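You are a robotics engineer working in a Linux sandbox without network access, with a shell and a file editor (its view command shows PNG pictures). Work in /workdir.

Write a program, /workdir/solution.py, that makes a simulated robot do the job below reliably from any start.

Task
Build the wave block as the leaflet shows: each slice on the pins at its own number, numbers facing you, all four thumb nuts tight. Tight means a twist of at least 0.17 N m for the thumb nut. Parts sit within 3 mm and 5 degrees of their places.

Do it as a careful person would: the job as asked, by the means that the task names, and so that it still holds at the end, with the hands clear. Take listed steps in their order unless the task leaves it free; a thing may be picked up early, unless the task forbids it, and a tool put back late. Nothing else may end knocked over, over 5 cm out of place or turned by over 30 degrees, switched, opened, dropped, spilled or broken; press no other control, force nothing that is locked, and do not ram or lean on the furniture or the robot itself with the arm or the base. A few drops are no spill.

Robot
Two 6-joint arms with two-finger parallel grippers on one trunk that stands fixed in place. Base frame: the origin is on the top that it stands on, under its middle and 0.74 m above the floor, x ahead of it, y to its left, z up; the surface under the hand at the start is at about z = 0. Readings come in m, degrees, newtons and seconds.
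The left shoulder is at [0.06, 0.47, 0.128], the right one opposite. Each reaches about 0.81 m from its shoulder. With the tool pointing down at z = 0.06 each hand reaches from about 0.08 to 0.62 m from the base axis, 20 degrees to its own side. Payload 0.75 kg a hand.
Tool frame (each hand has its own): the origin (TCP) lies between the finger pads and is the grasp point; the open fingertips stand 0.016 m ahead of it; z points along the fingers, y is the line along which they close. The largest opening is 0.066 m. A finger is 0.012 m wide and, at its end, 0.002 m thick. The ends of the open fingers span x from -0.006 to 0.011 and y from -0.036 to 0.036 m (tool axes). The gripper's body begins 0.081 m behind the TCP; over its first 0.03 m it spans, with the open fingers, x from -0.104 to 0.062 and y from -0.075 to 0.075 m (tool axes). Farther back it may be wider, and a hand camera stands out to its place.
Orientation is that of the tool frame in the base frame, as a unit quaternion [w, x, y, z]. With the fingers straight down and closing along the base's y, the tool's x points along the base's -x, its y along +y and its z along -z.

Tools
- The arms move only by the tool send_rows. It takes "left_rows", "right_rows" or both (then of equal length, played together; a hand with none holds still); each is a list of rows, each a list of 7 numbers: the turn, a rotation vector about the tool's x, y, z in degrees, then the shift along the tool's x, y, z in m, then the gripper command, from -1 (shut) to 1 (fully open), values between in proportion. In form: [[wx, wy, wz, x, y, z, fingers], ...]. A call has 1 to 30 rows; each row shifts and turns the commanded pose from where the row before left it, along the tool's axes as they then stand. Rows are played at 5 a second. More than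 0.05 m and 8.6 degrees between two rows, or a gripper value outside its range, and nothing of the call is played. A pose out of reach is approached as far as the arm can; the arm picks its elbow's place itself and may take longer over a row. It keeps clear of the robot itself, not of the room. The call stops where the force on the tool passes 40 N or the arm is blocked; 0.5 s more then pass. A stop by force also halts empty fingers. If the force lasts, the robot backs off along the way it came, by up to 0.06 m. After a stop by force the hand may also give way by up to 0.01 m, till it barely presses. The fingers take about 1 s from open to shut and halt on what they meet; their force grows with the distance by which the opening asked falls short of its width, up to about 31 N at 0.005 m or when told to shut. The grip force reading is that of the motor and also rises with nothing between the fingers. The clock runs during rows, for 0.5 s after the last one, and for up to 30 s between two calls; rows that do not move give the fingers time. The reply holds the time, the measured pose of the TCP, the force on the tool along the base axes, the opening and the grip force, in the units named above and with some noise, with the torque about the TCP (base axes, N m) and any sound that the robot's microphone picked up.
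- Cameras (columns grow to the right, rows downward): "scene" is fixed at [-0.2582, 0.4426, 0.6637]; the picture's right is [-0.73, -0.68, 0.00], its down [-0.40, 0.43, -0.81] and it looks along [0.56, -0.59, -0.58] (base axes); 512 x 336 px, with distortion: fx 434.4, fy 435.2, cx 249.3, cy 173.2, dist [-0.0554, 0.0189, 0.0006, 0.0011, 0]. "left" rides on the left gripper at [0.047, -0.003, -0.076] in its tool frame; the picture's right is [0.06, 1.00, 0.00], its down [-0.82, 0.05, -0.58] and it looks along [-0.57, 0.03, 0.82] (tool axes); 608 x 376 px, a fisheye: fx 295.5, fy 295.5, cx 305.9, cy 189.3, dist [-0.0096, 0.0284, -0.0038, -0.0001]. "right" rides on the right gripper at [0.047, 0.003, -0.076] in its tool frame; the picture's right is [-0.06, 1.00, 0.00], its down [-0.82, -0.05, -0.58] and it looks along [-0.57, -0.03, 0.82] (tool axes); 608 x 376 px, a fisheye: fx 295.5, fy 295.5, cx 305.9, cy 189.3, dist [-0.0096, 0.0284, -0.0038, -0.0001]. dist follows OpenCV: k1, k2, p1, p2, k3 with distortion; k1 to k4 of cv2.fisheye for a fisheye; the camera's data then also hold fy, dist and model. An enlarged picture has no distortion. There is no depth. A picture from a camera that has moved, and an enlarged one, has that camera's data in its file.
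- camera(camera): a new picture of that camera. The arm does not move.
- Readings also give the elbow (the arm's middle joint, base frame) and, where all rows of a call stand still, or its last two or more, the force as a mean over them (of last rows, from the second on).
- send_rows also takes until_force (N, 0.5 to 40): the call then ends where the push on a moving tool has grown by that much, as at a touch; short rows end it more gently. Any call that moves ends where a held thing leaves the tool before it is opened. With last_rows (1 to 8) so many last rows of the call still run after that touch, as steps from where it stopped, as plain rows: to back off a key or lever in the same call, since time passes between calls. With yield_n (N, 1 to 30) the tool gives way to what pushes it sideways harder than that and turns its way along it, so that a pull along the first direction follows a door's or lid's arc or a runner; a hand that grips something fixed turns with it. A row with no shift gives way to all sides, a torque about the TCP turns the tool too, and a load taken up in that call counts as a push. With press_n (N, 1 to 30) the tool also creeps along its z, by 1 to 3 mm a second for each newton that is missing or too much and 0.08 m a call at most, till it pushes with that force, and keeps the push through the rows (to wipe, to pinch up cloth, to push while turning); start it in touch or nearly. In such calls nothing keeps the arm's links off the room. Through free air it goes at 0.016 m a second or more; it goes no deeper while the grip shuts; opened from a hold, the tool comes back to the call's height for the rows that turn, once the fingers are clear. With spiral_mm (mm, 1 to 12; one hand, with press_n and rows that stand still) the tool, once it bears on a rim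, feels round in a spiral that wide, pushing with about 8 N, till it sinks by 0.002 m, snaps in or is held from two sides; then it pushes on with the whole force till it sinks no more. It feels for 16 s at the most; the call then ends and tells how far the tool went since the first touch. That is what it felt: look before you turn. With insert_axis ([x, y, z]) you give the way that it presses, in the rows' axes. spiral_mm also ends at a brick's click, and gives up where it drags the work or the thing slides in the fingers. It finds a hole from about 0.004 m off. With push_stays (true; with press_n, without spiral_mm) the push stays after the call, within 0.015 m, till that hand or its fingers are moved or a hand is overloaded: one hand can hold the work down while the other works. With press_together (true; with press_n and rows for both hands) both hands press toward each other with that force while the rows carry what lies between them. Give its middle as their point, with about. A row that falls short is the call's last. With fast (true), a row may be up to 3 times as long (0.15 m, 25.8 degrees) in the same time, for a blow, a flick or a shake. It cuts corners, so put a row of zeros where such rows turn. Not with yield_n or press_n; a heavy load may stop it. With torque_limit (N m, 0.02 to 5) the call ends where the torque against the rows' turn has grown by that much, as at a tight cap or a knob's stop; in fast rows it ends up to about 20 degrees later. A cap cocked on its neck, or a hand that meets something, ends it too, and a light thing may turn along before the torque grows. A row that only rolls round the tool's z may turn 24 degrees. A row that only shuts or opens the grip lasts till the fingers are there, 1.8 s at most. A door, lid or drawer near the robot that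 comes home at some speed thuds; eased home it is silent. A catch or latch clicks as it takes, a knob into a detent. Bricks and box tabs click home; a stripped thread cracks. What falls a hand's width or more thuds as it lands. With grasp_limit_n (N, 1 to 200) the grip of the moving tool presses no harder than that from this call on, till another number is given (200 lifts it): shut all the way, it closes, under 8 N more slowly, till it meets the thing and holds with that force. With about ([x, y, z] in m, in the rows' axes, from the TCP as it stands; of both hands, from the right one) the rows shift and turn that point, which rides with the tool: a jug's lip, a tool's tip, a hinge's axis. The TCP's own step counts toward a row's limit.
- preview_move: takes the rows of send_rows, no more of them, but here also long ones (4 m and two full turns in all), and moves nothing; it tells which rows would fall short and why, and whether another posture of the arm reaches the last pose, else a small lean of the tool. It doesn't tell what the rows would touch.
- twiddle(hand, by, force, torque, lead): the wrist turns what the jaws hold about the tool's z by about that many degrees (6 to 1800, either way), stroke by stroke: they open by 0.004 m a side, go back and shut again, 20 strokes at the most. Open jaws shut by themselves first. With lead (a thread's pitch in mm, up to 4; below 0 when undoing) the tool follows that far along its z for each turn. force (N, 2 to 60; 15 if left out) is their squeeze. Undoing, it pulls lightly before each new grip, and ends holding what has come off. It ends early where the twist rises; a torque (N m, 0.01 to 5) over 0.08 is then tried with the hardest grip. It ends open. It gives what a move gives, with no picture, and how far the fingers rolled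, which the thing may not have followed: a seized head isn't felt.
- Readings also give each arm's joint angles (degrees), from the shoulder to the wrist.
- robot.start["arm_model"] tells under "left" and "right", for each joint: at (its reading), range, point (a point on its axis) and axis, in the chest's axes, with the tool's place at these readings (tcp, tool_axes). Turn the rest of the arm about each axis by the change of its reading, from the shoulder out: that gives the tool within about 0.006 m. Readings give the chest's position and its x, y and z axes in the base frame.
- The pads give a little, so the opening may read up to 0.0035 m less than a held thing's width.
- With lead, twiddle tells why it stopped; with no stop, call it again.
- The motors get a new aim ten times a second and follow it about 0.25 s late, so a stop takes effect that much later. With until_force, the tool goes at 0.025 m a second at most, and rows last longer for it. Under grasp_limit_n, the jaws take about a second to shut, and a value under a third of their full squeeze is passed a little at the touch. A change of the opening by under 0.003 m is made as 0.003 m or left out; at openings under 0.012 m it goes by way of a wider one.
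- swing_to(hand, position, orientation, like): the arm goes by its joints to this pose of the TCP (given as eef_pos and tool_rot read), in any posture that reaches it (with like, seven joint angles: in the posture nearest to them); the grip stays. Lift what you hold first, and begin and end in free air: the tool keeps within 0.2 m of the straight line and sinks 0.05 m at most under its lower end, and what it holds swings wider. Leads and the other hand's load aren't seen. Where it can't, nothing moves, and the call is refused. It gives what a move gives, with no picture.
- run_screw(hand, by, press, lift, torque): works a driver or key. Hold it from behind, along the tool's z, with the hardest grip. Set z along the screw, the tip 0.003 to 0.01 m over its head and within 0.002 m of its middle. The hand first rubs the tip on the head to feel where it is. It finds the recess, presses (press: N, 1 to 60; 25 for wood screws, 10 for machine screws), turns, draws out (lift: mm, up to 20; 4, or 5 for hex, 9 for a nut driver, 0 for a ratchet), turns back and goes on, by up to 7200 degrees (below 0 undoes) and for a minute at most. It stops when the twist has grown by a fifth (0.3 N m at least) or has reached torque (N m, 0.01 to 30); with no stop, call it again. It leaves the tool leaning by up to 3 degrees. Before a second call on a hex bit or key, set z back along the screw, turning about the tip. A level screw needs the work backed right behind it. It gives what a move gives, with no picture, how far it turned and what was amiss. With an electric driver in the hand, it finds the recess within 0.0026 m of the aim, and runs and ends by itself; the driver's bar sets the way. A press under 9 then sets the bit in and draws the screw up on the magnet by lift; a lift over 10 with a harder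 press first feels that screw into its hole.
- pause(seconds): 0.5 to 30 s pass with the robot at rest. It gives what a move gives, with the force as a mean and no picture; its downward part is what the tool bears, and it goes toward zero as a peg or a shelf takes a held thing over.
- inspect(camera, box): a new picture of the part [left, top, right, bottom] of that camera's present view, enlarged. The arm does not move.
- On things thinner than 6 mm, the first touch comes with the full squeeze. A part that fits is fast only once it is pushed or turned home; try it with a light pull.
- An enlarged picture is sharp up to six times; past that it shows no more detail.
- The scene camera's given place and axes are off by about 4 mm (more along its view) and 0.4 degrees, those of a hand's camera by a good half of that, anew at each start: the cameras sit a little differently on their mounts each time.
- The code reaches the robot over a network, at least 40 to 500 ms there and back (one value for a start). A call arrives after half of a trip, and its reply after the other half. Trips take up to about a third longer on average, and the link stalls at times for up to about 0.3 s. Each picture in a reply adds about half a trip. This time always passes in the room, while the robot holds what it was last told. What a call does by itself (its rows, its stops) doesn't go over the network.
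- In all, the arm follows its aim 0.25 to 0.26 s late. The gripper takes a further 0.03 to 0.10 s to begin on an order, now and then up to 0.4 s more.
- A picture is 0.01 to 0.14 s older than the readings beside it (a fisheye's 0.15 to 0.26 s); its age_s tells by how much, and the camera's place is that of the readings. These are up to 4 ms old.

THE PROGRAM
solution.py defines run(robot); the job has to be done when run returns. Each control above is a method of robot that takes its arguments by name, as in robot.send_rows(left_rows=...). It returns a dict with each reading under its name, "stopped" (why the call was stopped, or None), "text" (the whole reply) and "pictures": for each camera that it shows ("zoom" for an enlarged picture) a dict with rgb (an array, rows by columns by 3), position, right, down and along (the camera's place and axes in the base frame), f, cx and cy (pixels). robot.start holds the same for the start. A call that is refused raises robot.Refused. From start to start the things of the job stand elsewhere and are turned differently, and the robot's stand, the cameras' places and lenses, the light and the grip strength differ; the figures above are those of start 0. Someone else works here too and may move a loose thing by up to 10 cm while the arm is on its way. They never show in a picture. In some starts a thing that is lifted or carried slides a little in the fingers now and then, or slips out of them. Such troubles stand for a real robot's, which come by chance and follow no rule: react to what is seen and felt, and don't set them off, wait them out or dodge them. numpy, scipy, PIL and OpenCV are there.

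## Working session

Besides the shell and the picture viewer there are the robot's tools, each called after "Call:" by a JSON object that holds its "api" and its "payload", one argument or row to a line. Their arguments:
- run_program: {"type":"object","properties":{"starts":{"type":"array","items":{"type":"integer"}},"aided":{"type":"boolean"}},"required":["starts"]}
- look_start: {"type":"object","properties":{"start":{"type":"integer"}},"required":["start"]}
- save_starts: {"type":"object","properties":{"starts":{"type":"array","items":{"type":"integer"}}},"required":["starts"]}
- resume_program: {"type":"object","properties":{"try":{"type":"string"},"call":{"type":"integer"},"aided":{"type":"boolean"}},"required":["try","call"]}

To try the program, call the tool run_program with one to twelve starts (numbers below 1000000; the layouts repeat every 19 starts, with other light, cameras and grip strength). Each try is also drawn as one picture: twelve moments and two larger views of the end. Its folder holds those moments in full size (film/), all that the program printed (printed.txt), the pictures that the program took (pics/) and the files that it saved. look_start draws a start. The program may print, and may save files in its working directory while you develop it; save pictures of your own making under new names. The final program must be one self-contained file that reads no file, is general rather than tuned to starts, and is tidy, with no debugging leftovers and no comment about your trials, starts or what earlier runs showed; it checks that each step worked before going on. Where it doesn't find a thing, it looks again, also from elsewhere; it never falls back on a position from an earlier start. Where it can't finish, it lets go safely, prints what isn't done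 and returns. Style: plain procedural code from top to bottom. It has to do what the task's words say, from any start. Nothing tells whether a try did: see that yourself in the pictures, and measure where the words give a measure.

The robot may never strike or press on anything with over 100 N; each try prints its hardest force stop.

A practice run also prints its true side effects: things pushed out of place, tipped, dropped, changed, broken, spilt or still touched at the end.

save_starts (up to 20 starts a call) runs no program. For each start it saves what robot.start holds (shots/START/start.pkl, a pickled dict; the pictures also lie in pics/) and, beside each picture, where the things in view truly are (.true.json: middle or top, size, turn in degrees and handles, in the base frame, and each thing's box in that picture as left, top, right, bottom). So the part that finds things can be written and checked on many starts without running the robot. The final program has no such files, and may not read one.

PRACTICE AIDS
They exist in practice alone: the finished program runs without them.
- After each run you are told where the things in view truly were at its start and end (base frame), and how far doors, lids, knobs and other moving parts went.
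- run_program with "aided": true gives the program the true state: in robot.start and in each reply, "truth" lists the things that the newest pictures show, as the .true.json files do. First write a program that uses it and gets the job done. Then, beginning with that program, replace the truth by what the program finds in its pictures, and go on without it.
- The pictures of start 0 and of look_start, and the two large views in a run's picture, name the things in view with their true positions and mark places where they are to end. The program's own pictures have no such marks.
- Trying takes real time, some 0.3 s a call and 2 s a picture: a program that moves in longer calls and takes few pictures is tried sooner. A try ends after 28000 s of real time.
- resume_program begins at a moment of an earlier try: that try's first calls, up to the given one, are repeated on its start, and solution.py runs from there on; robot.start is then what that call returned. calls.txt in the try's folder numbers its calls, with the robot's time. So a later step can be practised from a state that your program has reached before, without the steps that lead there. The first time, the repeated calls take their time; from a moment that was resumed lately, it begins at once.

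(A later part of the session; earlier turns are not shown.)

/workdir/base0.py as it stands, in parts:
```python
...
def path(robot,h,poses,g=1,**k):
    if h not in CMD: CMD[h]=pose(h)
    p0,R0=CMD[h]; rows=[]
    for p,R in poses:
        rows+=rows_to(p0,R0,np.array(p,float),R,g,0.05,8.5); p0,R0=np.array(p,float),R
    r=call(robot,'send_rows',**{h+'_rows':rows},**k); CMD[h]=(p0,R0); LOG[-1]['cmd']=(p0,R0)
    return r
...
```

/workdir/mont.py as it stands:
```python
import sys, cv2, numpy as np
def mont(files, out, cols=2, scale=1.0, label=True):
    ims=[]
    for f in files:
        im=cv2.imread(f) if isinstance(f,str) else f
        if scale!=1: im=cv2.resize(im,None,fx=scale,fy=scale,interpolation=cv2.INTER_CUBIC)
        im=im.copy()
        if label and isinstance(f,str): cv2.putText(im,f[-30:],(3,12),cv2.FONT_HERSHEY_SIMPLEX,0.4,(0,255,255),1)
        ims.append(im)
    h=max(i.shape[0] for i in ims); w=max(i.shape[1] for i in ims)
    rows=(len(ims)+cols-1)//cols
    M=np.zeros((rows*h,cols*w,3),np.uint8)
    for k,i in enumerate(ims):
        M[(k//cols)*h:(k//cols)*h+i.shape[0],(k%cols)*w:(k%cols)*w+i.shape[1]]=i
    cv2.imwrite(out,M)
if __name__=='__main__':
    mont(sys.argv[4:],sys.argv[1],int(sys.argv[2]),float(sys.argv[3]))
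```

```bash
cd /workdir; cat devlog.py; for s in 240 241 249 242 247; do echo $s; ls runs/055_start$s/pics | grep scene | grep png | head -5 | tr '\n' ' '; echo; done
```

```text
# ======== development wrapper (not part of the final program)
import pickle as _pickle, time as _time, traceback as _tb
_LOG = []; _NOTES = []
def lens_rays(lens, pixels):
    a = (pixels[..., 0] - lens["cx"]) / lens["f"]
    b = (pixels[..., 1] - lens["cy"]) / lens.get("fy", lens["f"])
    if lens.get("model") != "fisheye":
        return unit(np.stack([a, b, np.ones_like(a)], -1))
    bent = np.hypot(a, b) + 1e-12
    angle, k = bent, lens["dist"]
    for _ in range(6):
        square = angle * angle
        angle = bent / (1 + square * (k[0] + square * (k[1] + square * (k[2] + square * k[3]))))
    return np.stack([a * np.sin(angle) / bent, b * np.sin(angle) / bent, np.cos(angle)], -1)


def ground_points(view, pixels, height):
    """Where the rays through these pixels meet a level plane."""
    rays = lens_rays(view["lens"], np.asarray(pixels, float)) @ view["pose"][:3, :3].T
    eye = view["pose"][:3, 3]
    return eye + rays * ((height - eye[2]) / np.minimum(rays[..., 2], -1e-3))[..., None]


def name_of(part):
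    return f"slice {part['number']}" if part["number"] else f"a {part['kind']}"


def note(*a):
    s = ' '.join(np.array2string(np.asarray(x), precision=2, suppress_small=True, max_line_width=200) if isinstance(x, (np.ndarray, tuple)) else ('%.2f' % x if isinstance(x, float) else str(x)) for x in a)
    _NOTES.append('[%d] %s' % (len(_LOG), s))
    if globals().get('ECHO'): print(_NOTES[-1])
    else: open('notes.txt', 'a').write(_NOTES[-1] + '\n')
def _strip(r):
    e = dict(r); e['pictures'] = {c: {a: b for a, b in p.items() if a != 'rgb'} for c, p in r['pictures'].items()}; e['text'] = r.get('text', '')[-600:]
    return e
class _Spy:
    def __init__(s, robot): s._r = robot; s.start = robot.start; s.Refused = robot.Refused
    def __getattr__(s, name):
        def f(**k):
            try: r = getattr(s._r, name)(**k)
            except s.Refused as e:
                _LOG.append({'call': name, 'args': k, 'refused': str(e)}); note('REFUSED', name, str(e)[:200]); raise
            _LOG.append({'call': name, 'args': k, 'reply': _strip(r), 'real': _time.time(), 'cpu': _time.process_time()})
            if r.get('stopped'): note('stopped:', str(r['stopped'])[:150])
            return r
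        return f
def checkpoint(job, name):
    note('checkpoint', name)
    if not globals().get('ECHO'): _pickle.dump({k: v for k, v in job.items() if k not in ('robot', 'views')}, open('job_%s_%d.pkl' % (name, len(_LOG)), 'wb'))
_run = run
def run(robot):
    t0 = _time.time()
    try: _run(_Spy(robot))
    except Exception: print(_tb.format_exc()[-900:]); note(_tb.format_exc())
    finally:
        _pickle.dump({'log': _LOG, 'start': _strip(robot.start)}, open('log.pkl', 'wb'))
        print('calls', len(_LOG), 'real', int(_time.time() - t0), 'cpu', int(_time.process_time()))
def load_job(robot, path):
    job = _pickle.load(open(path, 'rb')); job['robot'] = robot; job['views'] = []; take_readings(job, robot.start); return job
240
000_scene.png 431_scene.png 526_scene.png 785_scene.png 809_scene.png 
241
000_scene.png 1141_scene.png 408_scene.png 
249
000_scene.png 428_scene.png 741_scene.png 
242
000_scene.png 406_scene.png 469_scene.png 
247
000_scene.png 441_scene.png 490_scene.png 
```

```bash
cd /workdir; cat > cases.py <<'E'
import glob,re,sys,os
def after_scene(d, n, count=4):
    fs=sorted(glob.glob(d+'/pics/*.png'), key=lambda f:int(os.path.basename(f).split('_')[0]))
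    fs=[f for f in fs if int(os.path.basename(f).split('_')[0])>n and 'scene' not in f]
    return fs[:count]
if __name__=='__main__':
    print(' '.join(after_scene(sys.argv[1], int(sys.argv[2]))))
E
python3 mont.py v/c1.png 4 0.8 $(python3 cases.py runs/055_start240 431) $(python3 cases.py runs/055_start241 408) $(python3 cases.py runs/055_start249 428) $(python3 cases.py runs/055_start242 469) $(python3 cases.py runs/055_start247 490)
```

```text
(no output)
```

View /workdir/v/c1.png

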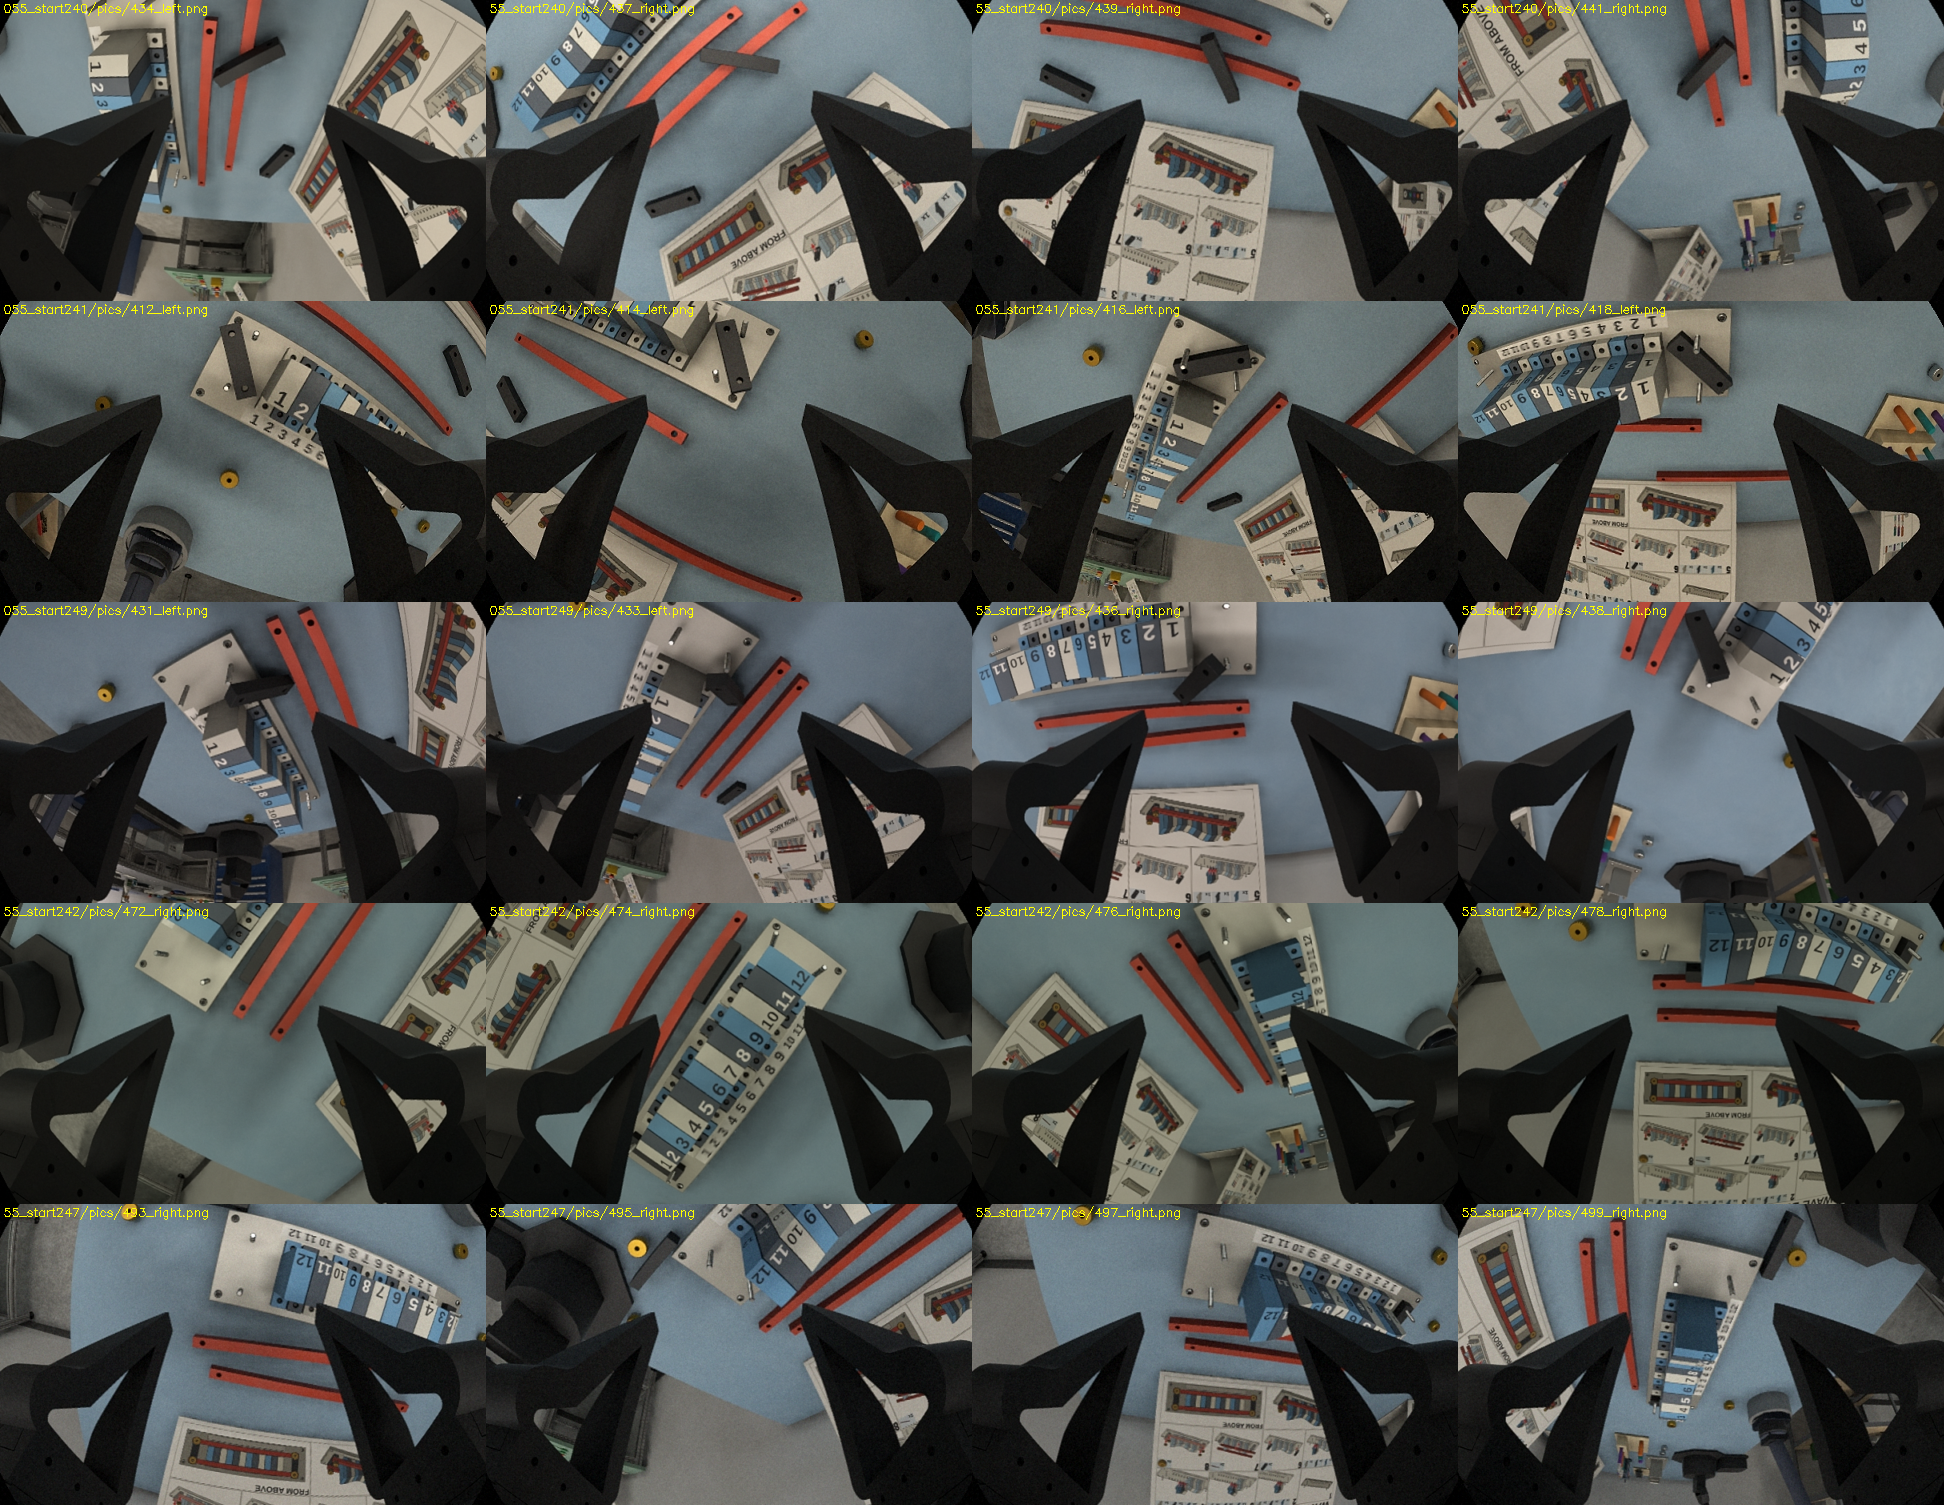

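```bash
cd /workdir; cat src/70_plan.py
```

```text
# ---------------------------------------------------------------- choosing grasps

def new_grasp(point, yaw, lean, width, cost, seats):
    """The pads meet the part at this point of its frame; seats tells if it can be put in place like that."""
    pose = frame(point, pointing(yaw, lean)) @ frame(-PAD)
    return {"pose": pose, "width": width, "lean": lean, "side": 0, "cost": cost, "seats": seats}


def with_side_leans(grasps):
    """These grasps on a low part, and dearer ones for which the hand comes leaning sideways, as beside the leaflet."""
    return [dict(grasp, side=side, cost=grasp["cost"] + abs(side) / 3) for side in (0, -12, 12) for grasp in grasps]


def approach_of(grasp):
    """A grasp with the pose at which the hand comes to it; the part rolls into line with the pads as they shut."""
    lift = abs(math.sin(math.radians(grasp["side"]))) * (grasp["width"] / 2 + TIGHT_SLACK)
    return dict(grasp, pose=grasp["pose"] @ frame(PAD - [0, 0, lift], turn("x", grasp["side"])) @ frame(-PAD))


def low_grip(lean):
    """The height at which the pads take a low part, so that the fingertips just stay off what it lies on."""
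    return 0.002 + 0.006 * (math.cos(math.radians(lean)) + abs(math.sin(math.radians(lean))))


def tipping_grasps(part):
    """Grasps on a fallen part; those that lean far enough the right way can tip it into its next lie."""
    up, _, point, width = LIES[part["kind"]][part["lie"]]
    next_up = LIES[part["kind"]][next_lie(part)][0]
    hinge, angle = unit(np.cross(up, next_up)), math.degrees(math.acos(np.dot(up, next_up)))
    sides = [(yaw, point, width) for yaw in range(0, 360, 30 if up[2] == -1 else 180)]
    if part["kind"] == "nut" and not up[2]:
        sides += [(yaw, (0.002, 0, NUT_HEIGHT / 2), NUT_HEIGHT) for yaw in (90, 270)]
    axes, grasps = np.array([np.cross(hinge, up), hinge, up]).T, []
    for yaw, point, width in sides:
        for lean in (0, -12, 12, -25, 25, -37, 37, -45, 45, -53, 53):
            tips = yaw % 180 == 0 and abs(angle - (-lean if yaw else lean)) < 60
            grasp = new_grasp((0, 0, 0), yaw, lean, width, abs(lean) / 100, tips)
            grasps.append(dict(grasp, pose=frame(point, axes) @ grasp["pose"]))
    return grasps


def grasps_of(part):
    grasps, leans = [], (0, -12, 12, -25, 25, -40, 40, -52, 52)
    if part["lie"]:
        grasps = tipping_grasps(part)
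    elif part["kind"] == "slice":
        low = WAVE[part["number"] - 1:part["number"] + 1].min() if part["number"] else WAVE.min()
        for lean in leans:
            for height in (0.032, 0.044):
                cost, seats = abs(lean + 12) / 25 + (height - 0.032) * 30, -25 <= lean <= 0
                grasps += [new_grasp((0, 0, height), yaw, lean, 2 * SLICE_HALF_BODY, cost, seats and yaw == 180)
                           for yaw in (0, 180)]
            grasps += [new_grasp((0, 0, low - 0.016), yaw, lean, 2 * SLICE_HALF_THICKNESS, 1 + abs(lean) / 25, False)
                       for yaw in (90, 270)]
    elif part["kind"] == "spacer":
        grasps = [new_grasp((0, side * y, low_grip(lean)), 180 - side * 90, lean, 2 * SPACER_HALF_WIDTH,
                            abs(lean) / 25 + abs(y - 0.01) * 30, True)
                  for side in (-1, 1) for lean in (*leans, -32, 32) for y in (0, -0.03, 0.024, 0.033)]
    elif part["kind"] == "bar":
        grasps = [new_grasp((0, y, low_grip(lean)), yaw, lean, 2 * BAR_HALF_WIDTH, abs(lean) / 25 + abs(y) * 60, False)
                  for yaw in (90, 270) for lean in leans for y in (0, -0.02, 0.02)]
    else:
        for yaw in range(0, 360, 15):
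            grasps.append(new_grasp(pointing(yaw) @ PAD * [1, 1, 0] + [0, 0, 0.009], yaw, 0, 2 * NUT_RADIUS, 0.0, True))
            grasps += [new_grasp((0, 0, low_grip(lean)), yaw, lean, 2 * NUT_RADIUS, abs(lean) / 25, False)
                       for lean in leans[1:]]
    return with_side_leans(grasps) if part["kind"] in ("spacer", "bar") else grasps


def opening_for(grasp, slack):
    return min(grasp["width"] + 2 * slack, FULL_GAP)


def strain_of(arm, tool):
    """What it costs to work at this pose: near the joints' limits, stretched out, or where it has failed before."""
    joints, above = joints_for(arm, tool, 3.0), joints_for(arm, raised(tool, 0.045))
    if joints is None or above is None or above[2] < 22 or tool[2, 2] > -0.5:
        return np.inf
    spare = np.minimum(joints - JOINT_LOW, JOINT_HIGH - joints).min()
    failures = sum(np.abs(joints - failed).max() < 6 for failed in arm["failures"])
    bent_wrist = abs(joints[5]) / 300 + abs(joints[3]) / 90
    return max(0.0, 1 - spare / 20) + max(0.0, 52 - joints[2]) / 4 + bent_wrist + 3 * failures


def rate_grasps(job, arm, part, pose, grasps, slack, bodies, least=0.0025):
    """The cost of each grasp on the part at this pose, with the fingers open by slack; inf where it won't do."""
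    tools, own = [pose @ grasp["pose"] for grasp in grasps], [(part["shape"]["solids"], pose)]
    costs = np.array([grasp["cost"] + strain_of(arm, tool) for grasp, tool in zip(grasps, tools)])
    for gap in {opening_for(grasp, slack) for grasp in grasps}:
        chosen = [index for index in np.nonzero(costs < np.inf)[0] if opening_for(grasps[index], slack) == gap]
        if chosen:
            poses, skin = [tools[index] for index in chosen], hand_skin(job, gap)
            room, low = clearances(job, poses, skin, bodies)
            fits = (room > least) & (low > 0.0015) & (distances(carried(poses, skin), own).min(1) > 0.6 * slack)
            fits &= distances(carried(poses, job["palm skin"]), job["room"][:1], 0.03).min(1) > TRAVEL_ROOM + 0.008
            costs[chosen] += np.where(fits, 5 * np.clip(1 - room / 0.012, 0, 1) ** 2, np.inf)
    return costs


def rate_picks(job, part, grasps, slack, bodies):
    """For each hand, the cost of each grasp on the part where it lies."""
    approaches = [approach_of(grasp) for grasp in grasps]
    return {hand: rate_grasps(job, job["arms"][hand], part, part["pose"], approaches, slack, bodies) for hand in HANDS}


def free_spots(job, part, lie, bodies):
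    """Poses on the bare table for setting the part down to lie like this, with a cost for each place."""
    grid = level_grid(0.12, 0.5, -0.46, 0.3, 0, 0.02).reshape(-1, 3)
    turns = {"slice": range(0, 360, 30), "spacer": range(0, 180, 15), "bar": [0, -20, 20], "nut": [0]}
    yaws = range(0, 360, 30) if part["lie"] else turns[part["kind"]]
    rest = rest_of(part["shape"], LIES[part["kind"]][lie][0])
    reach = np.max([np.linalg.norm((grid - arm["shoulder"])[:, :2], axis=1) for arm in job["arms"].values()], axis=0)
    outline = carry(rest, part["shape"]["skin"])
    outline = outline[outline[:, 2] < 0.008]
    grid_room = distances(grid + [0, 0, 0.005], bodies + job["room"], 0.06)
    spots = []
    for yaw in yaws:
        poses = [upright(x, y, 0, yaw) for x, y, _ in grid[grid_room > 0.02]]
        room = clearances(job, poses, outline + [0, 0, 0.002], bodies)[0]
        costs = np.maximum(reach - 0.5, 0)[grid_room > 0.02] * 12 + (0.06 - grid_room[grid_room > 0.02]) * 40
        spots += [(cost, pose @ rest) for cost, pose, free in zip(costs, poses, room) if free > 0.012]
    return sorted(spots, key=lambda spot: spot[0])


def poses_between(start, end, pace):
    shift, angle = apart(start, end)
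    count = int(max(shift / pace, angle / 3.0)) + 1
    return [blend(start, end, (index + 1) / count) for index in range(count)]


def over_seat(job, part, goal):
    """The pose from which a part is lowered onto its goal: over its pins or studs, and a little off the slices."""
    aside = {"slice": (0.007, 0, 0), "bar": (0, math.copysign(0.006, carry(inverse(job["plate"]), goal[:3, 3])[1]), 0)}
    return frame(job["plate"][:3, :3] @ aside.get(part["kind"], (0, 0, 0))) @ raised(goal, ENTRY[part["kind"]] + 0.013)


def bar_way(job, part, start, end, bodies):
    """A bar's poses up, across and down to the end, high enough to clear everything; or None."""
    stations = [levelled(start)] + poses_between(levelled(start), levelled(end), 0.02)
    heights, needs = np.arange(0.035, 0.2, 0.015), []
    for index, station in enumerate(stations):
        room = clearances(job, [raised(station, height) for height in heights], part["shape"]["skin"], bodies)[0]
        if room[-1] < TRAVEL_ROOM:
            return None
        gone = min(index, len(stations) - 1 - index) * 0.02
        needs.append(max([min(0.035 + gone, TRAVEL_HEIGHT), *(heights[room < TRAVEL_ROOM] + 0.015)]))
    needs = np.array([start[2, 3]] + needs + [end[2, 3]])
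    needs = np.max([needs[:-2], needs[1:-1], needs[2:]], axis=0)
    needs = np.minimum(np.maximum.accumulate(needs), np.maximum.accumulate(needs[::-1])[::-1])
    corners = [start] + [raised(station, need) for station, need in zip(stations, needs)]
    way = [pose for first, second in zip(corners, corners[1:]) for pose in poses_between(first, second, 0.021)]
    return way + way[-1:] + poses_between(way[-1], end, 0.012)


def left_end_first(pose):
    return pose if pose[1, 1] > 0 else pose @ upright(0, 0, 0, 180)


def rate_pair(job, part, pose, goal, slack, bodies):
    """The cost of taking a bar from this pose to its goal by both ends, and each hand's grasp for it."""
    pose, total, chosen, way = left_end_first(pose), 0.0, {}, None
    for hand, side in zip(HANDS, (1, -1)):
        arm = job["arms"][hand]
        grasps = [new_grasp((0, side * (STUD_X + 0.002), low_grip(lean)), 180 + side * 90, lean, 2 * BAR_HALF_WIDTH,
                            abs(lean + 5) / 25, True) for lean in (12, 0, -12, -25, -40)]
        costs = rate_grasps(job, arm, part, pose, grasps, slack, bodies)
        if costs.min() < np.inf:
            costs += rate_grasps(job, arm, part, goal, grasps, SEAT_SLACK, bodies)
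            way = way or bar_way(job, part, pose, over_seat(job, part, goal), bodies)
        for index in np.nonzero(costs < np.inf)[0]:
            tools = [step @ grasps[index]["pose"] for step in way or ()]
            path = [joints_for(arm, tool, 2.0) for tool in tools]
            if (not way or any(joints is None or joints[2] < 27 for joints in path)
                    or clearances(job, tools, hand_skin(job, 2 * BAR_HALF_WIDTH), bodies)[0].min() < 0.003):
                costs[index] = np.inf
        total, chosen[hand] = total + costs.min(), grasps[costs.argmin()]
        if total == np.inf:
            break
    return total, chosen


def plan_strokes(job, arm, seat, bodies):
    """The longest stroke that the open fingers have room for round a nut's seat: its cost, first pose and angle."""
    bearing = math.degrees(math.atan2(*(seat[:2, 3] - arm["shoulder"][:2])[::-1]))
    tools = [frame(seat[:3, 3] + [0, 0, NUT_TOOL_HEIGHT], pointing(bearing - angle)) for angle in range(-150, 151, 5)]
    room = clearances(job, tools, hand_skin(job, NUT_GAP), bodies)[0]
    sideways = clearances(job, [raised(tool, 0.005) for tool in tools], hand_skin(job, NUT_GAP), bodies)[0]
    for least in (0.003, 0.001):
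        for stroke in STROKES:
            count = stroke // 5 + 3
            starts = [first for first in range(len(tools) - count) if room[first:first + count].min() > least]
            if starts:
                first = max(starts, key=lambda at: sideways[at:at + count].min() - 1e-5 * abs(at + count / 2 - 30))
                return strain_of(arm, tools[first + count // 2]) + 45 / stroke, tools[first], stroke
    return np.inf, None, 0


def rate_seats(job, arm, part, goal, grasps, bodies):
    """The cost of each grasp for putting the part in its place with one hand."""
    costs, seating = np.full(len(grasps), np.inf), [index for index, grasp in enumerate(grasps) if grasp["seats"]]
    if part["kind"] == "nut" and not part["lie"]:
        costs[seating] = plan_strokes(job, arm, goal, bodies)[0]
    elif seating:
        costs[seating] = rate_grasps(job, arm, part, goal, [grasps[index] for index in seating], SEAT_SLACK, bodies)
        costs += 60 * max(0.0, np.linalg.norm((goal[:3, 3] - arm["shoulder"])[:2]) - STEADY_REACH)
    return costs


def plan_roll(job, bar, bodies):
    """The cost and the plan of rolling a bar off its side with the shut fingertips, toward where the table is free."""
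    plans = [(np.inf, {})]
    for side in (-1, 1):
        goal = bar["pose"] @ frame((side * ROLL_STROKE, 0, 0))
        touches = [new_grasp((side * ROLL_START, 0, FOOT_HEIGHT + low_grip(lean) + 0.001), yaw, lean, 0.0,
                             abs(lean) / 25, False) for yaw in (90, 270) for lean in (0, -12, 12)]
        room = clearances(job, poses_between(bar["pose"], goal, 0.01), bar["shape"]["skin"], bodies)[0].min()
        if room > 0 and bar["pose"][2, 3] < 0.005:
            picks = rate_picks(job, bar, touches, 0.0, bodies)
            cost, chosen = cheapest_grasp(job, bar, raised(goal, -FOOT_HEIGHT), touches, bodies, picks)
            plans.append((cost + 50 * (0.02 - room), {"grasps": chosen, "goal": goal, "way": "roll"}))
    return min(plans, key=lambda plan: plan[0])


def plan_move(job, part, goals, slack, direct=True):
    """How to get the part to one of its goals: the hands' grasps, and the goal or a spot on the way; or None."""
    part["pose"] = left_end_first(at_rest(part)) if part["kind"] == "bar" else at_rest(part)
    arms, grasps, bodies = job["arms"], grasps_of(part), bodies_of(resting(job), part)
    picks = rate_picks(job, part, grasps, slack, bodies)
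    seats, plans, way = {}, [(np.inf, {})], "tip" if part["lie"] else "seat"
    if part["lie"]:
        goals = [spot for _, spot in free_spots(job, part, next_lie(part), bodies)[:48]]
    for hand, arm in arms.items():
        costs = np.array([rate_seats(job, arm, part, goal, grasps, bodies) for goal in goals])
        seats[hand], total = costs.min(0), picks[hand] + costs
        row, index = np.unravel_index(total.argmin(), total.shape)
        plans.append((total[row, index], {"grasps": {hand: grasps[index]}, "goal": goals[row], "way": way}))
    least = min(costs.min() for costs in seats.values())
    if part["kind"] == "bar":
        least = 2.0
        cost, pair = rate_pair(job, part, part["pose"], goals[0], slack, bodies)
        plan = cost, {"grasps": pair, "goal": goals[0], "way": "seat"}
        plans.append(plan_roll(job, part, bodies) if part["on side"] else plan)
    plans = plans if direct else plans[:1]
    if min(costs.min() for costs in picks.values()) + min(least, 50.0) + REGRASP_COST < min(plan[0] for plan in plans):
        plans += plans_by_table(job, part, goals[0], grasps, bodies, picks, seats)
    cost, plan = min(plans, key=lambda plan: plan[0])
    note('plan', name_of(part), part['pose'][:2,3], 'cost', float(cost), *([plan['way'], plan['goal'][:2,3], [(h, g['lean'], g['side'], round(g['width']*1000)) for h,g in plan['grasps'].items()]] if plan else []))
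    return dict(plan, part=part, slack=slack) if cost < np.inf else None


def cheapest_grasp(job, part, spot, grasps, bodies, costs):
    """The best of the grasps that have a finite cost for a hand so far, when used at the spot too."""
    best = np.inf, None
    for hand, own in costs.items():
        chosen = [index for index in np.argsort(own)[:14] if own[index] < np.inf]
        if chosen:
            total = own[chosen] + rate_grasps(job, job["arms"][hand], part, spot, [grasps[index] for index in chosen],
                                              PICK_SLACK, bodies, 0.005)
            if total.min() < best[0]:
                best = total.min(), {hand: grasps[chosen[total.argmin()]]}
    return best


def plans_by_table(job, part, goal, grasps, bodies, picks, seats):
    """Ways that set the part down first: where it can be taken for seating, or at least taken anew."""
    plans, complete = [], 0
    for spot_cost, spot in free_spots(job, part, part["lie"], bodies)[:500]:
        if complete >= 25:
            break
        if apart(spot, part["pose"])[0] < 0.015 and apart(spot, part["pose"])[1] < 20:
            continue
        if part["kind"] == "bar":
            second = rate_pair(job, part, spot, goal, PICK_SLACK, bodies)[0]
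        else:
            second = cheapest_grasp(job, part, spot, grasps, bodies, seats)[0]
        if second == np.inf and len(plans) >= 25:
            continue
        first, chosen = cheapest_grasp(job, part, spot, grasps, bodies, picks)
        if first < np.inf:
            complete += second < np.inf
            plans.append((REGRASP_COST + spot_cost + first + min(second, 50.0),
                          {"grasps": chosen, "goal": spot, "way": "table"}))
    return plans


def plan_slide(job, part, slack):
    """A grasp anywhere on a bar that lies too close to things, and a freer pose to slide it to; or None."""
    bodies, pose = bodies_of(resting(job), part), part["pose"]
    grasps = [new_grasp((0, y, low_grip(lean)), yaw, lean, 2 * BAR_HALF_WIDTH, abs(lean) / 25 + abs(y) * 5, False)
              for yaw in (90, 270) for lean in (0, -12, 12, -25, 25) for y in np.linspace(-0.156, 0.156, 13)]
    grasps = with_side_leans(grasps)
    picks = rate_picks(job, part, grasps, slack, bodies)
    outline = part["shape"]["skin"][part["shape"]["skin"][:, 2] > 0.008]
    plans = [(np.inf, None)]
    for across in (-0.03, -0.015, 0.015, 0.03):
        for along in (0.0, -0.04, 0.04):
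            way = poses_between(pose, pose @ frame((across, along, 0)), 0.005)
            room = clearances(job, [pose] + way, outline, bodies)[0]
            if room.min() > min(room[0], 0.004) - 0.001 and room[-1] > room[0] + 0.004:
                cost, chosen = cheapest_grasp(job, part, way[-1], grasps, bodies, picks)
                plans.append((cost + 300 * (0.02 - room[-1]) + 10 * abs(along),
                              {"part": part, "grasps": chosen, "goal": way[-1], "way": "slide", "slack": slack}))
    cost, plan = min(plans, key=lambda plan: plan[0])
    note('slide', cost, plan and [(plan['goal']-pose)[:2,3], [(h, g['lean'], g['side'], float(g['pose'][1,3])) for h,g in plan['grasps'].items()]])
    return plan if cost < np.inf else None


def seat_of(kind, index):
    """Where a part belongs, in the plate's frame; index counts the places of its kind."""
    if kind == "slice":
        return frame((pin_x(index + 1), 0, PLATE_HEIGHT))
    if kind == "spacer":
        return frame(((-STUD_X, STUD_X)[index], 0, PLATE_HEIGHT))
    if kind == "bar":
        return upright(0, (-ROW_HALF_SPACING, ROW_HALF_SPACING)[index], PLATE_HEIGHT + FOOT_HEIGHT, 90)
    x, y = ((-1, -1), (1, 1), (-1, 1), (1, -1))[index]
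    return frame((x * STUD_X, y * ROW_HALF_SPACING, PLATE_HEIGHT + 2 * FOOT_HEIGHT))


def goals_of(job, kind, index):
    """The poses in the room at which a part sits on its place."""
    yaws = [0, 180] if kind == "spacer" else [0]
    return [job["plate"] @ seat_of(kind, index) @ upright(0, 0, 0, yaw) for yaw in yaws]


def parts_for(job, kind, index):
    """The loose parts that fit a place, the handiest first."""
    parts = loose_parts(job, kind)
    if kind == "slice" or not parts:
        return [part for part in parts if part["number"] == index + 1] or [part for part in parts if part["lie"]]
    seats = [goals_of(job, kind, later)[0][:2, 3] for later in range(index, KIT[kind])][:len(parts)]
    squares = [[np.sum((part["pose"][:2, 3] - seat) ** 2) for part in parts] for seat in seats]
    first = linear_sum_assignment(squares)[1][0]
    return parts[first:] + parts[:first]


def plan_next(job, kind, index):
    """The next move toward filling a place; if the part is hemmed in, a neighbour goes first. None if there is none."""
    parts, goals = parts_for(job, kind, index), goals_of(job, kind, index)
    for slack in (PICK_SLACK, TIGHT_SLACK):
        for part in parts:
            plan = plan_move(job, part, goals, slack)
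            if plan:
                return plan
    for part in parts:
        plan = plan_slide(job, part, TIGHT_SLACK) if kind == "bar" else None
        if plan:
            return plan
        outline = carry(part["pose"], part["shape"]["skin"])
        gaps = [(distances(outline, bodies_of([other]), 0.08).min(), other)
                for other in loose_parts(job) if other is not part]
        for gap, other in sorted(gaps, key=lambda near: near[0]):
            later = goals_of(job, other["kind"], (other["number"] or KIT[other["kind"]]) - 1)
            plan = plan_move(job, other, later, TIGHT_SLACK, direct=False) if gap < 0.06 else None
            if plan:
                return plan
    return None
```

```bash
cd /workdir; cat src/30_fit.py; sed -n 1,115p src/10_geometry.py | grep -A1 -E "^def "; grep -A1 -E "^def " src/20_shapes.py src/45_room.py src/50_camera.py -h | cut -c1-160
```

```text
# ---------------------------------------------------------------- fitting shapes to pictures

def make_view(picture, pose):
    lens = {key: picture[key] for key in ("f", "fy", "cx", "cy", "dist", "model") if key in picture}
    image = cv2.GaussianBlur(np.asarray(picture["rgb"], np.float32), (0, 0), 0.7)
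    rows, columns = np.indices(image.shape[:2])
    clear = np.zeros(image.shape[:2], np.uint8)
    clear[3:-3, 3:-3] = 1
    if lens.get("model") == "fisheye":
        clear[np.hypot(columns - lens["cx"], rows - lens["cy"]) > 1.08 * lens["f"]] = 0
    return {"lens": lens, "image": image, "clear": clear, "pose": pose}


def visible_edges(view, shape, pose, blockers):
    """The shape's edge points that the view can see: own-frame points, pixels and pixel normals."""
    eye = view["pose"][:3, 3]
    points, tangents = outline_points(shape, carry(inverse(pose), eye))
    placed = carry(pose, points)
    pixels = pixels_of(view, placed)
    keep = sample(view["clear"], pixels, True) > 0
    keep[keep] = ~hidden(placed[keep], eye, [(shape["solids"], pose)], -0.00015)
    keep[keep] = ~hidden(placed[keep], eye, blockers, -0.00015)
    points, pixels = points[keep], pixels[keep]
    along = pixels_of(view, carry(pose, points + tangents[keep] * 1e-4)) - pixels
    span = np.linalg.norm(along, axis=1) * np.linalg.norm(placed[keep] - eye, axis=1) / view["lens"]["f"]
    keep = span > 0.15e-4
    return points[keep], pixels[keep], unit(along[keep]) @ np.array([[0.0, 1.0], [-1.0, 0.0]])


def edge_profiles(view, pixels, normals, reach):
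    """Offsets along the normals and the contrast of an edge at each of them."""
    offsets = np.arange(-math.ceil(reach * 2) - 2, math.ceil(reach * 2) + 3) * 0.5
    line = pixels[:, None] + offsets[:, None] * normals[:, None]
    aside = (normals @ np.array([[0.0, 1.0], [-1.0, 0.0]]))[:, None]
    colours = sum(sample(view["image"], line + shift * aside) for shift in (-0.8, 0.8)) / 2
    change = np.linalg.norm(colours[:, 2:] - colours[:, :-2], axis=2)
    return offsets[1:-1], change, colours[:, 1:-1].mean(2)


def find_edges(view, pixels, normals, reach):
    """For each pixel, the offset to the likeliest edge within reach, and how clear it is (0 to 1)."""
    offsets, change, brightness = edge_profiles(view, pixels, normals, reach)
    inner = change[:, 1:-1]
    peak = (inner >= change[:, :-2]) & (inner > change[:, 2:])
    clarity = np.clip((inner - 1.5) / (0.07 * brightness[:, 1:-1] + 2.5), 0, None)
    clarity = peak * clarity / (1 + clarity)
    best = np.argmax(clarity ** 2 * np.exp(-(offsets[1:-1] / reach) ** 2), axis=1)
    index = np.arange(len(pixels))
    before, top, after = change[index, best], change[index, best + 1], change[index, best + 2]
    fine = np.clip((after - before) / (2 * (2 * top - before - after) + 1e-9), -0.5, 0.5)
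    return offsets[best + 1] + 0.5 * fine, clarity[index, best]


def edge_slopes(view, points, normals, pose):
    """How the edge points move along their normals for a small step of the pose in its own frame."""
    placed = carry(pose, points)
    pixels = pixels_of(view, placed)
    slopes = np.stack([np.sum((pixels_of(view, placed + 1e-5 * pose[:3, axis]) - pixels) * normals, 1)
                       for axis in range(3)], 1) / 1e-5
    return np.hstack([slopes, np.cross(points, slopes)])


def fit_pose(views, shape, guess, sigma, blockers=(), reaches=(6, 4, 2.5, 1.5, 1.5), start=None):
    """Fit a shape's edges to the views, with sigma as the doubt about the guess in its own frame.

    Returns the pose, the share of edge points that met an edge, their count and the fit's weight.
    """
    pose = guess if start is None else start
    weight, support, count = np.zeros((6, 6)), 0.0, 0
    for reach in reaches:
        slopes, offsets, clarity = [], [], []
        for view in views:
            points, pixels, normals = visible_edges(view, shape, pose, blockers)
            scale = view["lens"]["f"] / 300
            offset, clear = find_edges(view, pixels, normals, reach * scale ** 0.8)
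            slopes.append(edge_slopes(view, points, normals, pose) / scale ** 0.5)
            offsets.append(offset / scale ** 0.5)
            clarity.append(clear)
        slopes, offsets, clarity = np.vstack(slopes), np.concatenate(offsets), np.concatenate(clarity)
        count = len(offsets)
        if count < 8:
            return {"pose": pose, "support": 0.0, "count": count, "weight": np.zeros((6, 6))}
        drift, step = step_of(inverse(guess) @ pose), np.zeros(6)
        for width in np.array([0.8, 0.5, 0.35, 0.3]) * reach:
            trust = clarity ** 2 / (1 + ((offsets - slopes @ step) / width) ** 2) ** 2 / (0.35 * reach) ** 2
            weight = slopes.T @ (slopes * trust[:, None])
            step = np.linalg.solve(weight + np.diag(sigma ** -2.0), slopes.T @ (trust * offsets) - drift / sigma ** 2)
        pose = pose @ pose_of(step)
        support = float(np.mean(np.minimum(clarity * 2, 1) * np.exp(-((offsets - slopes @ step) / 0.9) ** 2)))
    return {"pose": pose, "support": support, "count": count, "weight": weight}


def fit_nearby(view, shape, guess, sigma, blockers, reaches):
    """Fit a shape to one view; if that goes badly, also from guesses a little aside, as an arm can be that far off."""
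    best = fit_pose([view], shape, guess, sigma, blockers, reaches)
    for angle in range(0, 360, 60):
        if best["support"] < 0.52:
            fit = fit_pose([view], shape, frame(0.005 * turn("z", angle)[:, 0]) @ guess, sigma, blockers, reaches)
            best = fit if fit["support"] > best["support"] + 0.06 else best
    return best

def frame(position=(0, 0, 0), rotation=None):
    pose = np.eye(4)
--
def turn(axis, degrees):
    c, s = math.cos(math.radians(degrees)), math.sin(math.radians(degrees))
--
def upright(x, y, z, yaw):
    return frame((x, y, z), turn("z", yaw))
--
def raised(pose, height):
    return frame((0, 0, height)) @ pose
--
def inverse(pose):
    back = pose[:3, :3].T
--
def carry(pose, points):
    return np.asarray(points) @ pose[:3, :3].T + pose[:3, 3]
--
def rotation_of(vector):
    return cv2.Rodrigues(np.asarray(vector, float))[0]
--
def vector_of(rotation):
    return Rotation.from_matrix(rotation).as_rotvec()
--
def pose_of(step):
    """The pose given by a shift (m) and a rotation vector (radians)."""
--
def step_of(pose):
    return np.concatenate([pose[:3, 3], vector_of(pose[:3, :3])])
--
def spread(shift_mm, turn_degrees):
    """Six standard deviations in m and radians; each argument is one number or three."""
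--
def yaw_of(pose):
    return math.degrees(math.atan2(pose[1, 0], pose[0, 0]))
--
def levelled(pose):
    return upright(*pose[:2, 3], 0, yaw_of(pose))
--
def lying_like(pose, model):
    """The pose with the height and the tilt of another one."""
--
def level_spread(pose, shift_mm, turn_degrees):
    """The doubt about a thing that lies at this pose: it may be shifted and turned, but hardly raised or tilted."""
--
def apart(first, second):
    """Distance (m) and angle (degrees) between two poses."""
--
def unit(vectors):
    vectors = np.asarray(vectors, float)
--
def lens_pixels(lens, points):
    """Pixels of points that are given in the camera's own frame."""
--
def pixels_of(view, points):
    return lens_pixels(view["lens"], (points - view["pose"][:3, 3]) @ view["pose"][:3, :3])
--
def sample(image, pixels, nearest=False):
    """The image's values at an array of pixels of any shape; 0 outside."""
def empty_shape():
    return {"points": np.zeros((0, 3)), "tangents": np.zeros((0, 3)), "solids": [], "rounds": []}
--
def add_line(shape, start, end, gap=0.003):
    start, end = np.array(start, float), np.array(end, float)
--
def add_loop(shape, corners):
    for index, corner in enumerate(corners):
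--
def circle(x, y, z, radius, count):
    angles = np.arange(count) * 2 * np.pi / count
--
def add_ring(shape, x, y, z, radius, count=14):
    shape["points"] = np.vstack([shape["points"], circle(x, y, z, radius, count)])
--
def solid_of(corners):
    """A convex body as its corners and its faces' planes."""
--
def rectangle(x0, x1, y0, y1, z):
    return [(x0, y0, z), (x1, y0, z), (x1, y1, z), (x0, y1, z)]
--
def box(x0, x1, y0, y1, z0, z1):
    return solid_of(rectangle(x0, x1, y0, y1, z0) + rectangle(x0, x1, y0, y1, z1))
--
def add_block(shape, half_x, half_y, height):
    low, high = (rectangle(-half_x, half_x, -half_y, half_y, z) for z in (0, height))
--
def add_round(shape, x, y, profile):
    """A turned body on an upright axis; profile lists (radius, height) from the bottom up."""
--
def slice_shape(number):
    """Origin under the middle; x points to the next higher number, the numbered end is at -y."""
--
def holes_shape(hole_y):
    shape = empty_shape()
--
def drilled_shape(half_x, half_y, hole_y):
    """A spacer or a bar: origin under the middle, the two holes along y."""
--
def pin_x(number):
    return (number - 6.5) * PIN_PITCH
--
def plate_shape():
    """Origin on the table under the pins' middle, with the axes of a slice that sits on it."""
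--
def nut_shape():
    shape = empty_shape()
--
def leaflet_shape():
    """Origin under the middle of the leaning sheet's lower edge, with y pointing away from the reader."""
--
def kit_shapes():
    shapes = {number: slice_shape(number) for number in range(1, 13)}
--
def rest_of(shape, up):
    """The pose at which a shape lies on the table, around the origin, with this direction of its own pointing up."""
--
def finger_solids(gap):
    solids = []
--
def finger_shape(gap):
    """The fingers' edges that stand out in the hand's own camera."""
--
def shape_about(shape, origin):
    """The same shape with its origin at this point."""
--
def outline_points(shape, eye):
    """Points and tangents of a shape's edges and of its round bodies' rims as seen from eye."""
--
def hidden(points, eye, bodies, swell=0.0):
    """Which points are covered by the bodies, a list of (solids, pose), grown by swell."""
--
def skin_of(solids, spacing):
    """Points about spacing apart on the solids' surfaces, their corners and edges included."""
--
def hand_skin(job, gap):
    fingers = job["finger skin"] + [0, gap / 2, 0]
--
def load_skin(job, arm):
    """The hand with what it holds, in the tool's frame."""
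--
def room_bodies(arms):
    """The wall behind the table with the trunk, and the room that the robot keeps round its arms' bases."""
--
def arm_bodies(arm):
    """An arm's hand and forearm."""
--
def resting(job):
    """All things that aren't in a hand."""
--
def loose_parts(job, kind=None):
    return [part for part in resting(job) if part["kind"] in ([kind] if kind else KIT) and part["place"] is None]
--
def placed_parts(job, kind):
    return [part for part in job["parts"] if part["kind"] == kind and part["place"] is not None]
--
def bodies_of(parts, but=None):
    return [(part["shape"]["solids"], part["pose"]) for part in parts if part is not but]
--
def distances(points, bodies, enough=0.02):
    """How far each point is at least from the bodies, up to enough; below 0 inside them."""
--
def carried(poses, skin):
    poses = np.array(poses)
--
def clearances(job, poses, skin, bodies):
    """The room that is left around the skin at each pose, and the height of its lowest point."""
--
def way_up(arm, pose, height, back=0.0):
    """Joint angles that draw the tool back and take it up to a height, inward where the reach ends; or None."""
--
def path_room(job, arm, path, skin, bodies):
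    """Clearance and lowest height at the joint angles of a path and half way between them."""
--
def home_of(arm):
    return frame(arm["shoulder"] * [1, 1, 0] + HOME, DOWN)
--
def is_clear_leg(job, arm, leg, skin, bodies):
    """Whether a way out of a tight place keeps off things, or at least gets hardly nearer to them than it starts."""
--
def way_out(job, arm, pose, height, backs, need, skin, bodies):
    """A clear way from a pose up to a height at which the hand has the room that it needs, or None."""
--
def obstacles_for(job, arm):
    return bodies_of(resting(job)) + arm_bodies(job["arms"][HANDS[arm["hand"] == HANDS[0]]])
--
def sunk_route(job, arm, up, across, down, skin, bodies):
    """A route lowered as far as the things under it allow, so that a small part doesn't fall far if it slips."""
--
def find_route(job, arm, goal):
    """A clear way to the goal in three legs of joint angles: up, across and down; or None."""
--
def back_off(job, arm):
    """Take a hand that has no way straight up to the roomiest place nearby; returns whether it has moved."""
--
def travel(job, hand, goal, careful=False):
    """Take the hand to a pose over whatever is in the way; returns why it didn't get there, or None."""
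--
def is_astray(arm, joints):
    shift, angle = apart(arm["pose"], tool_at(arm, joints))
--
def rise(job, hand, by):
    """Lift the hand straight up; returns why it stopped, or None."""
--
def make_way_for(job, hand):
    """Send the other hand home, out of this one's way."""
--
def paint(view, solids, pose, mask, value, grow):
    for solid in solids:
--
def picture_pose(picture):
    axes = np.array([picture["right"], picture["down"], picture["along"]]).T
--
def place_view(arm, view):
    """Set the view's pose in the room from the readings at which it was taken."""
--
def hand_view(arm, picture):
    view = make_view(picture, picture_pose(picture))
--
def mask_fingers(view):
    paint(view, finger_solids(view["gap"]), view["tool"], view["clear"], 0, round(view["lens"]["f"] / 200))
--
def mount_camera(arm, picture):
    """Find how the camera sits on the hand from the fingers in its picture, unless another has shown them better."""
--
def look(job, hand):
    arm, picture = job["arms"][hand], job["robot"].camera(camera=hand)["pictures"][hand]
--
def camera_at(arm, tool):
    """A view without a picture, to tell what the camera would see with the tool at this pose."""
--
def viewpoint(target, yaw, lean, distance, ahead=13.0):
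    """The tool pose from which the target is seen this many degrees ahead of the fingers' direction."""
--
def level_grid(x0, x1, y0, y1, z, cell):
    xs, ys = np.meshgrid(np.arange(x0, x1, cell), np.arange(y0, y1, cell), indexing="ij")
--
def plate_guesses(view):
    """Poses at which two rows of dark dots in the view match the plate's pins."""
--
def sight_plate(job, view):
    """Fit the plate in a view and keep the fit for the calibration; returns whether it was seen."""
--
def calibrate(job):
    """Find the joints' offsets and the plate's place that agree best with all sightings."""
```

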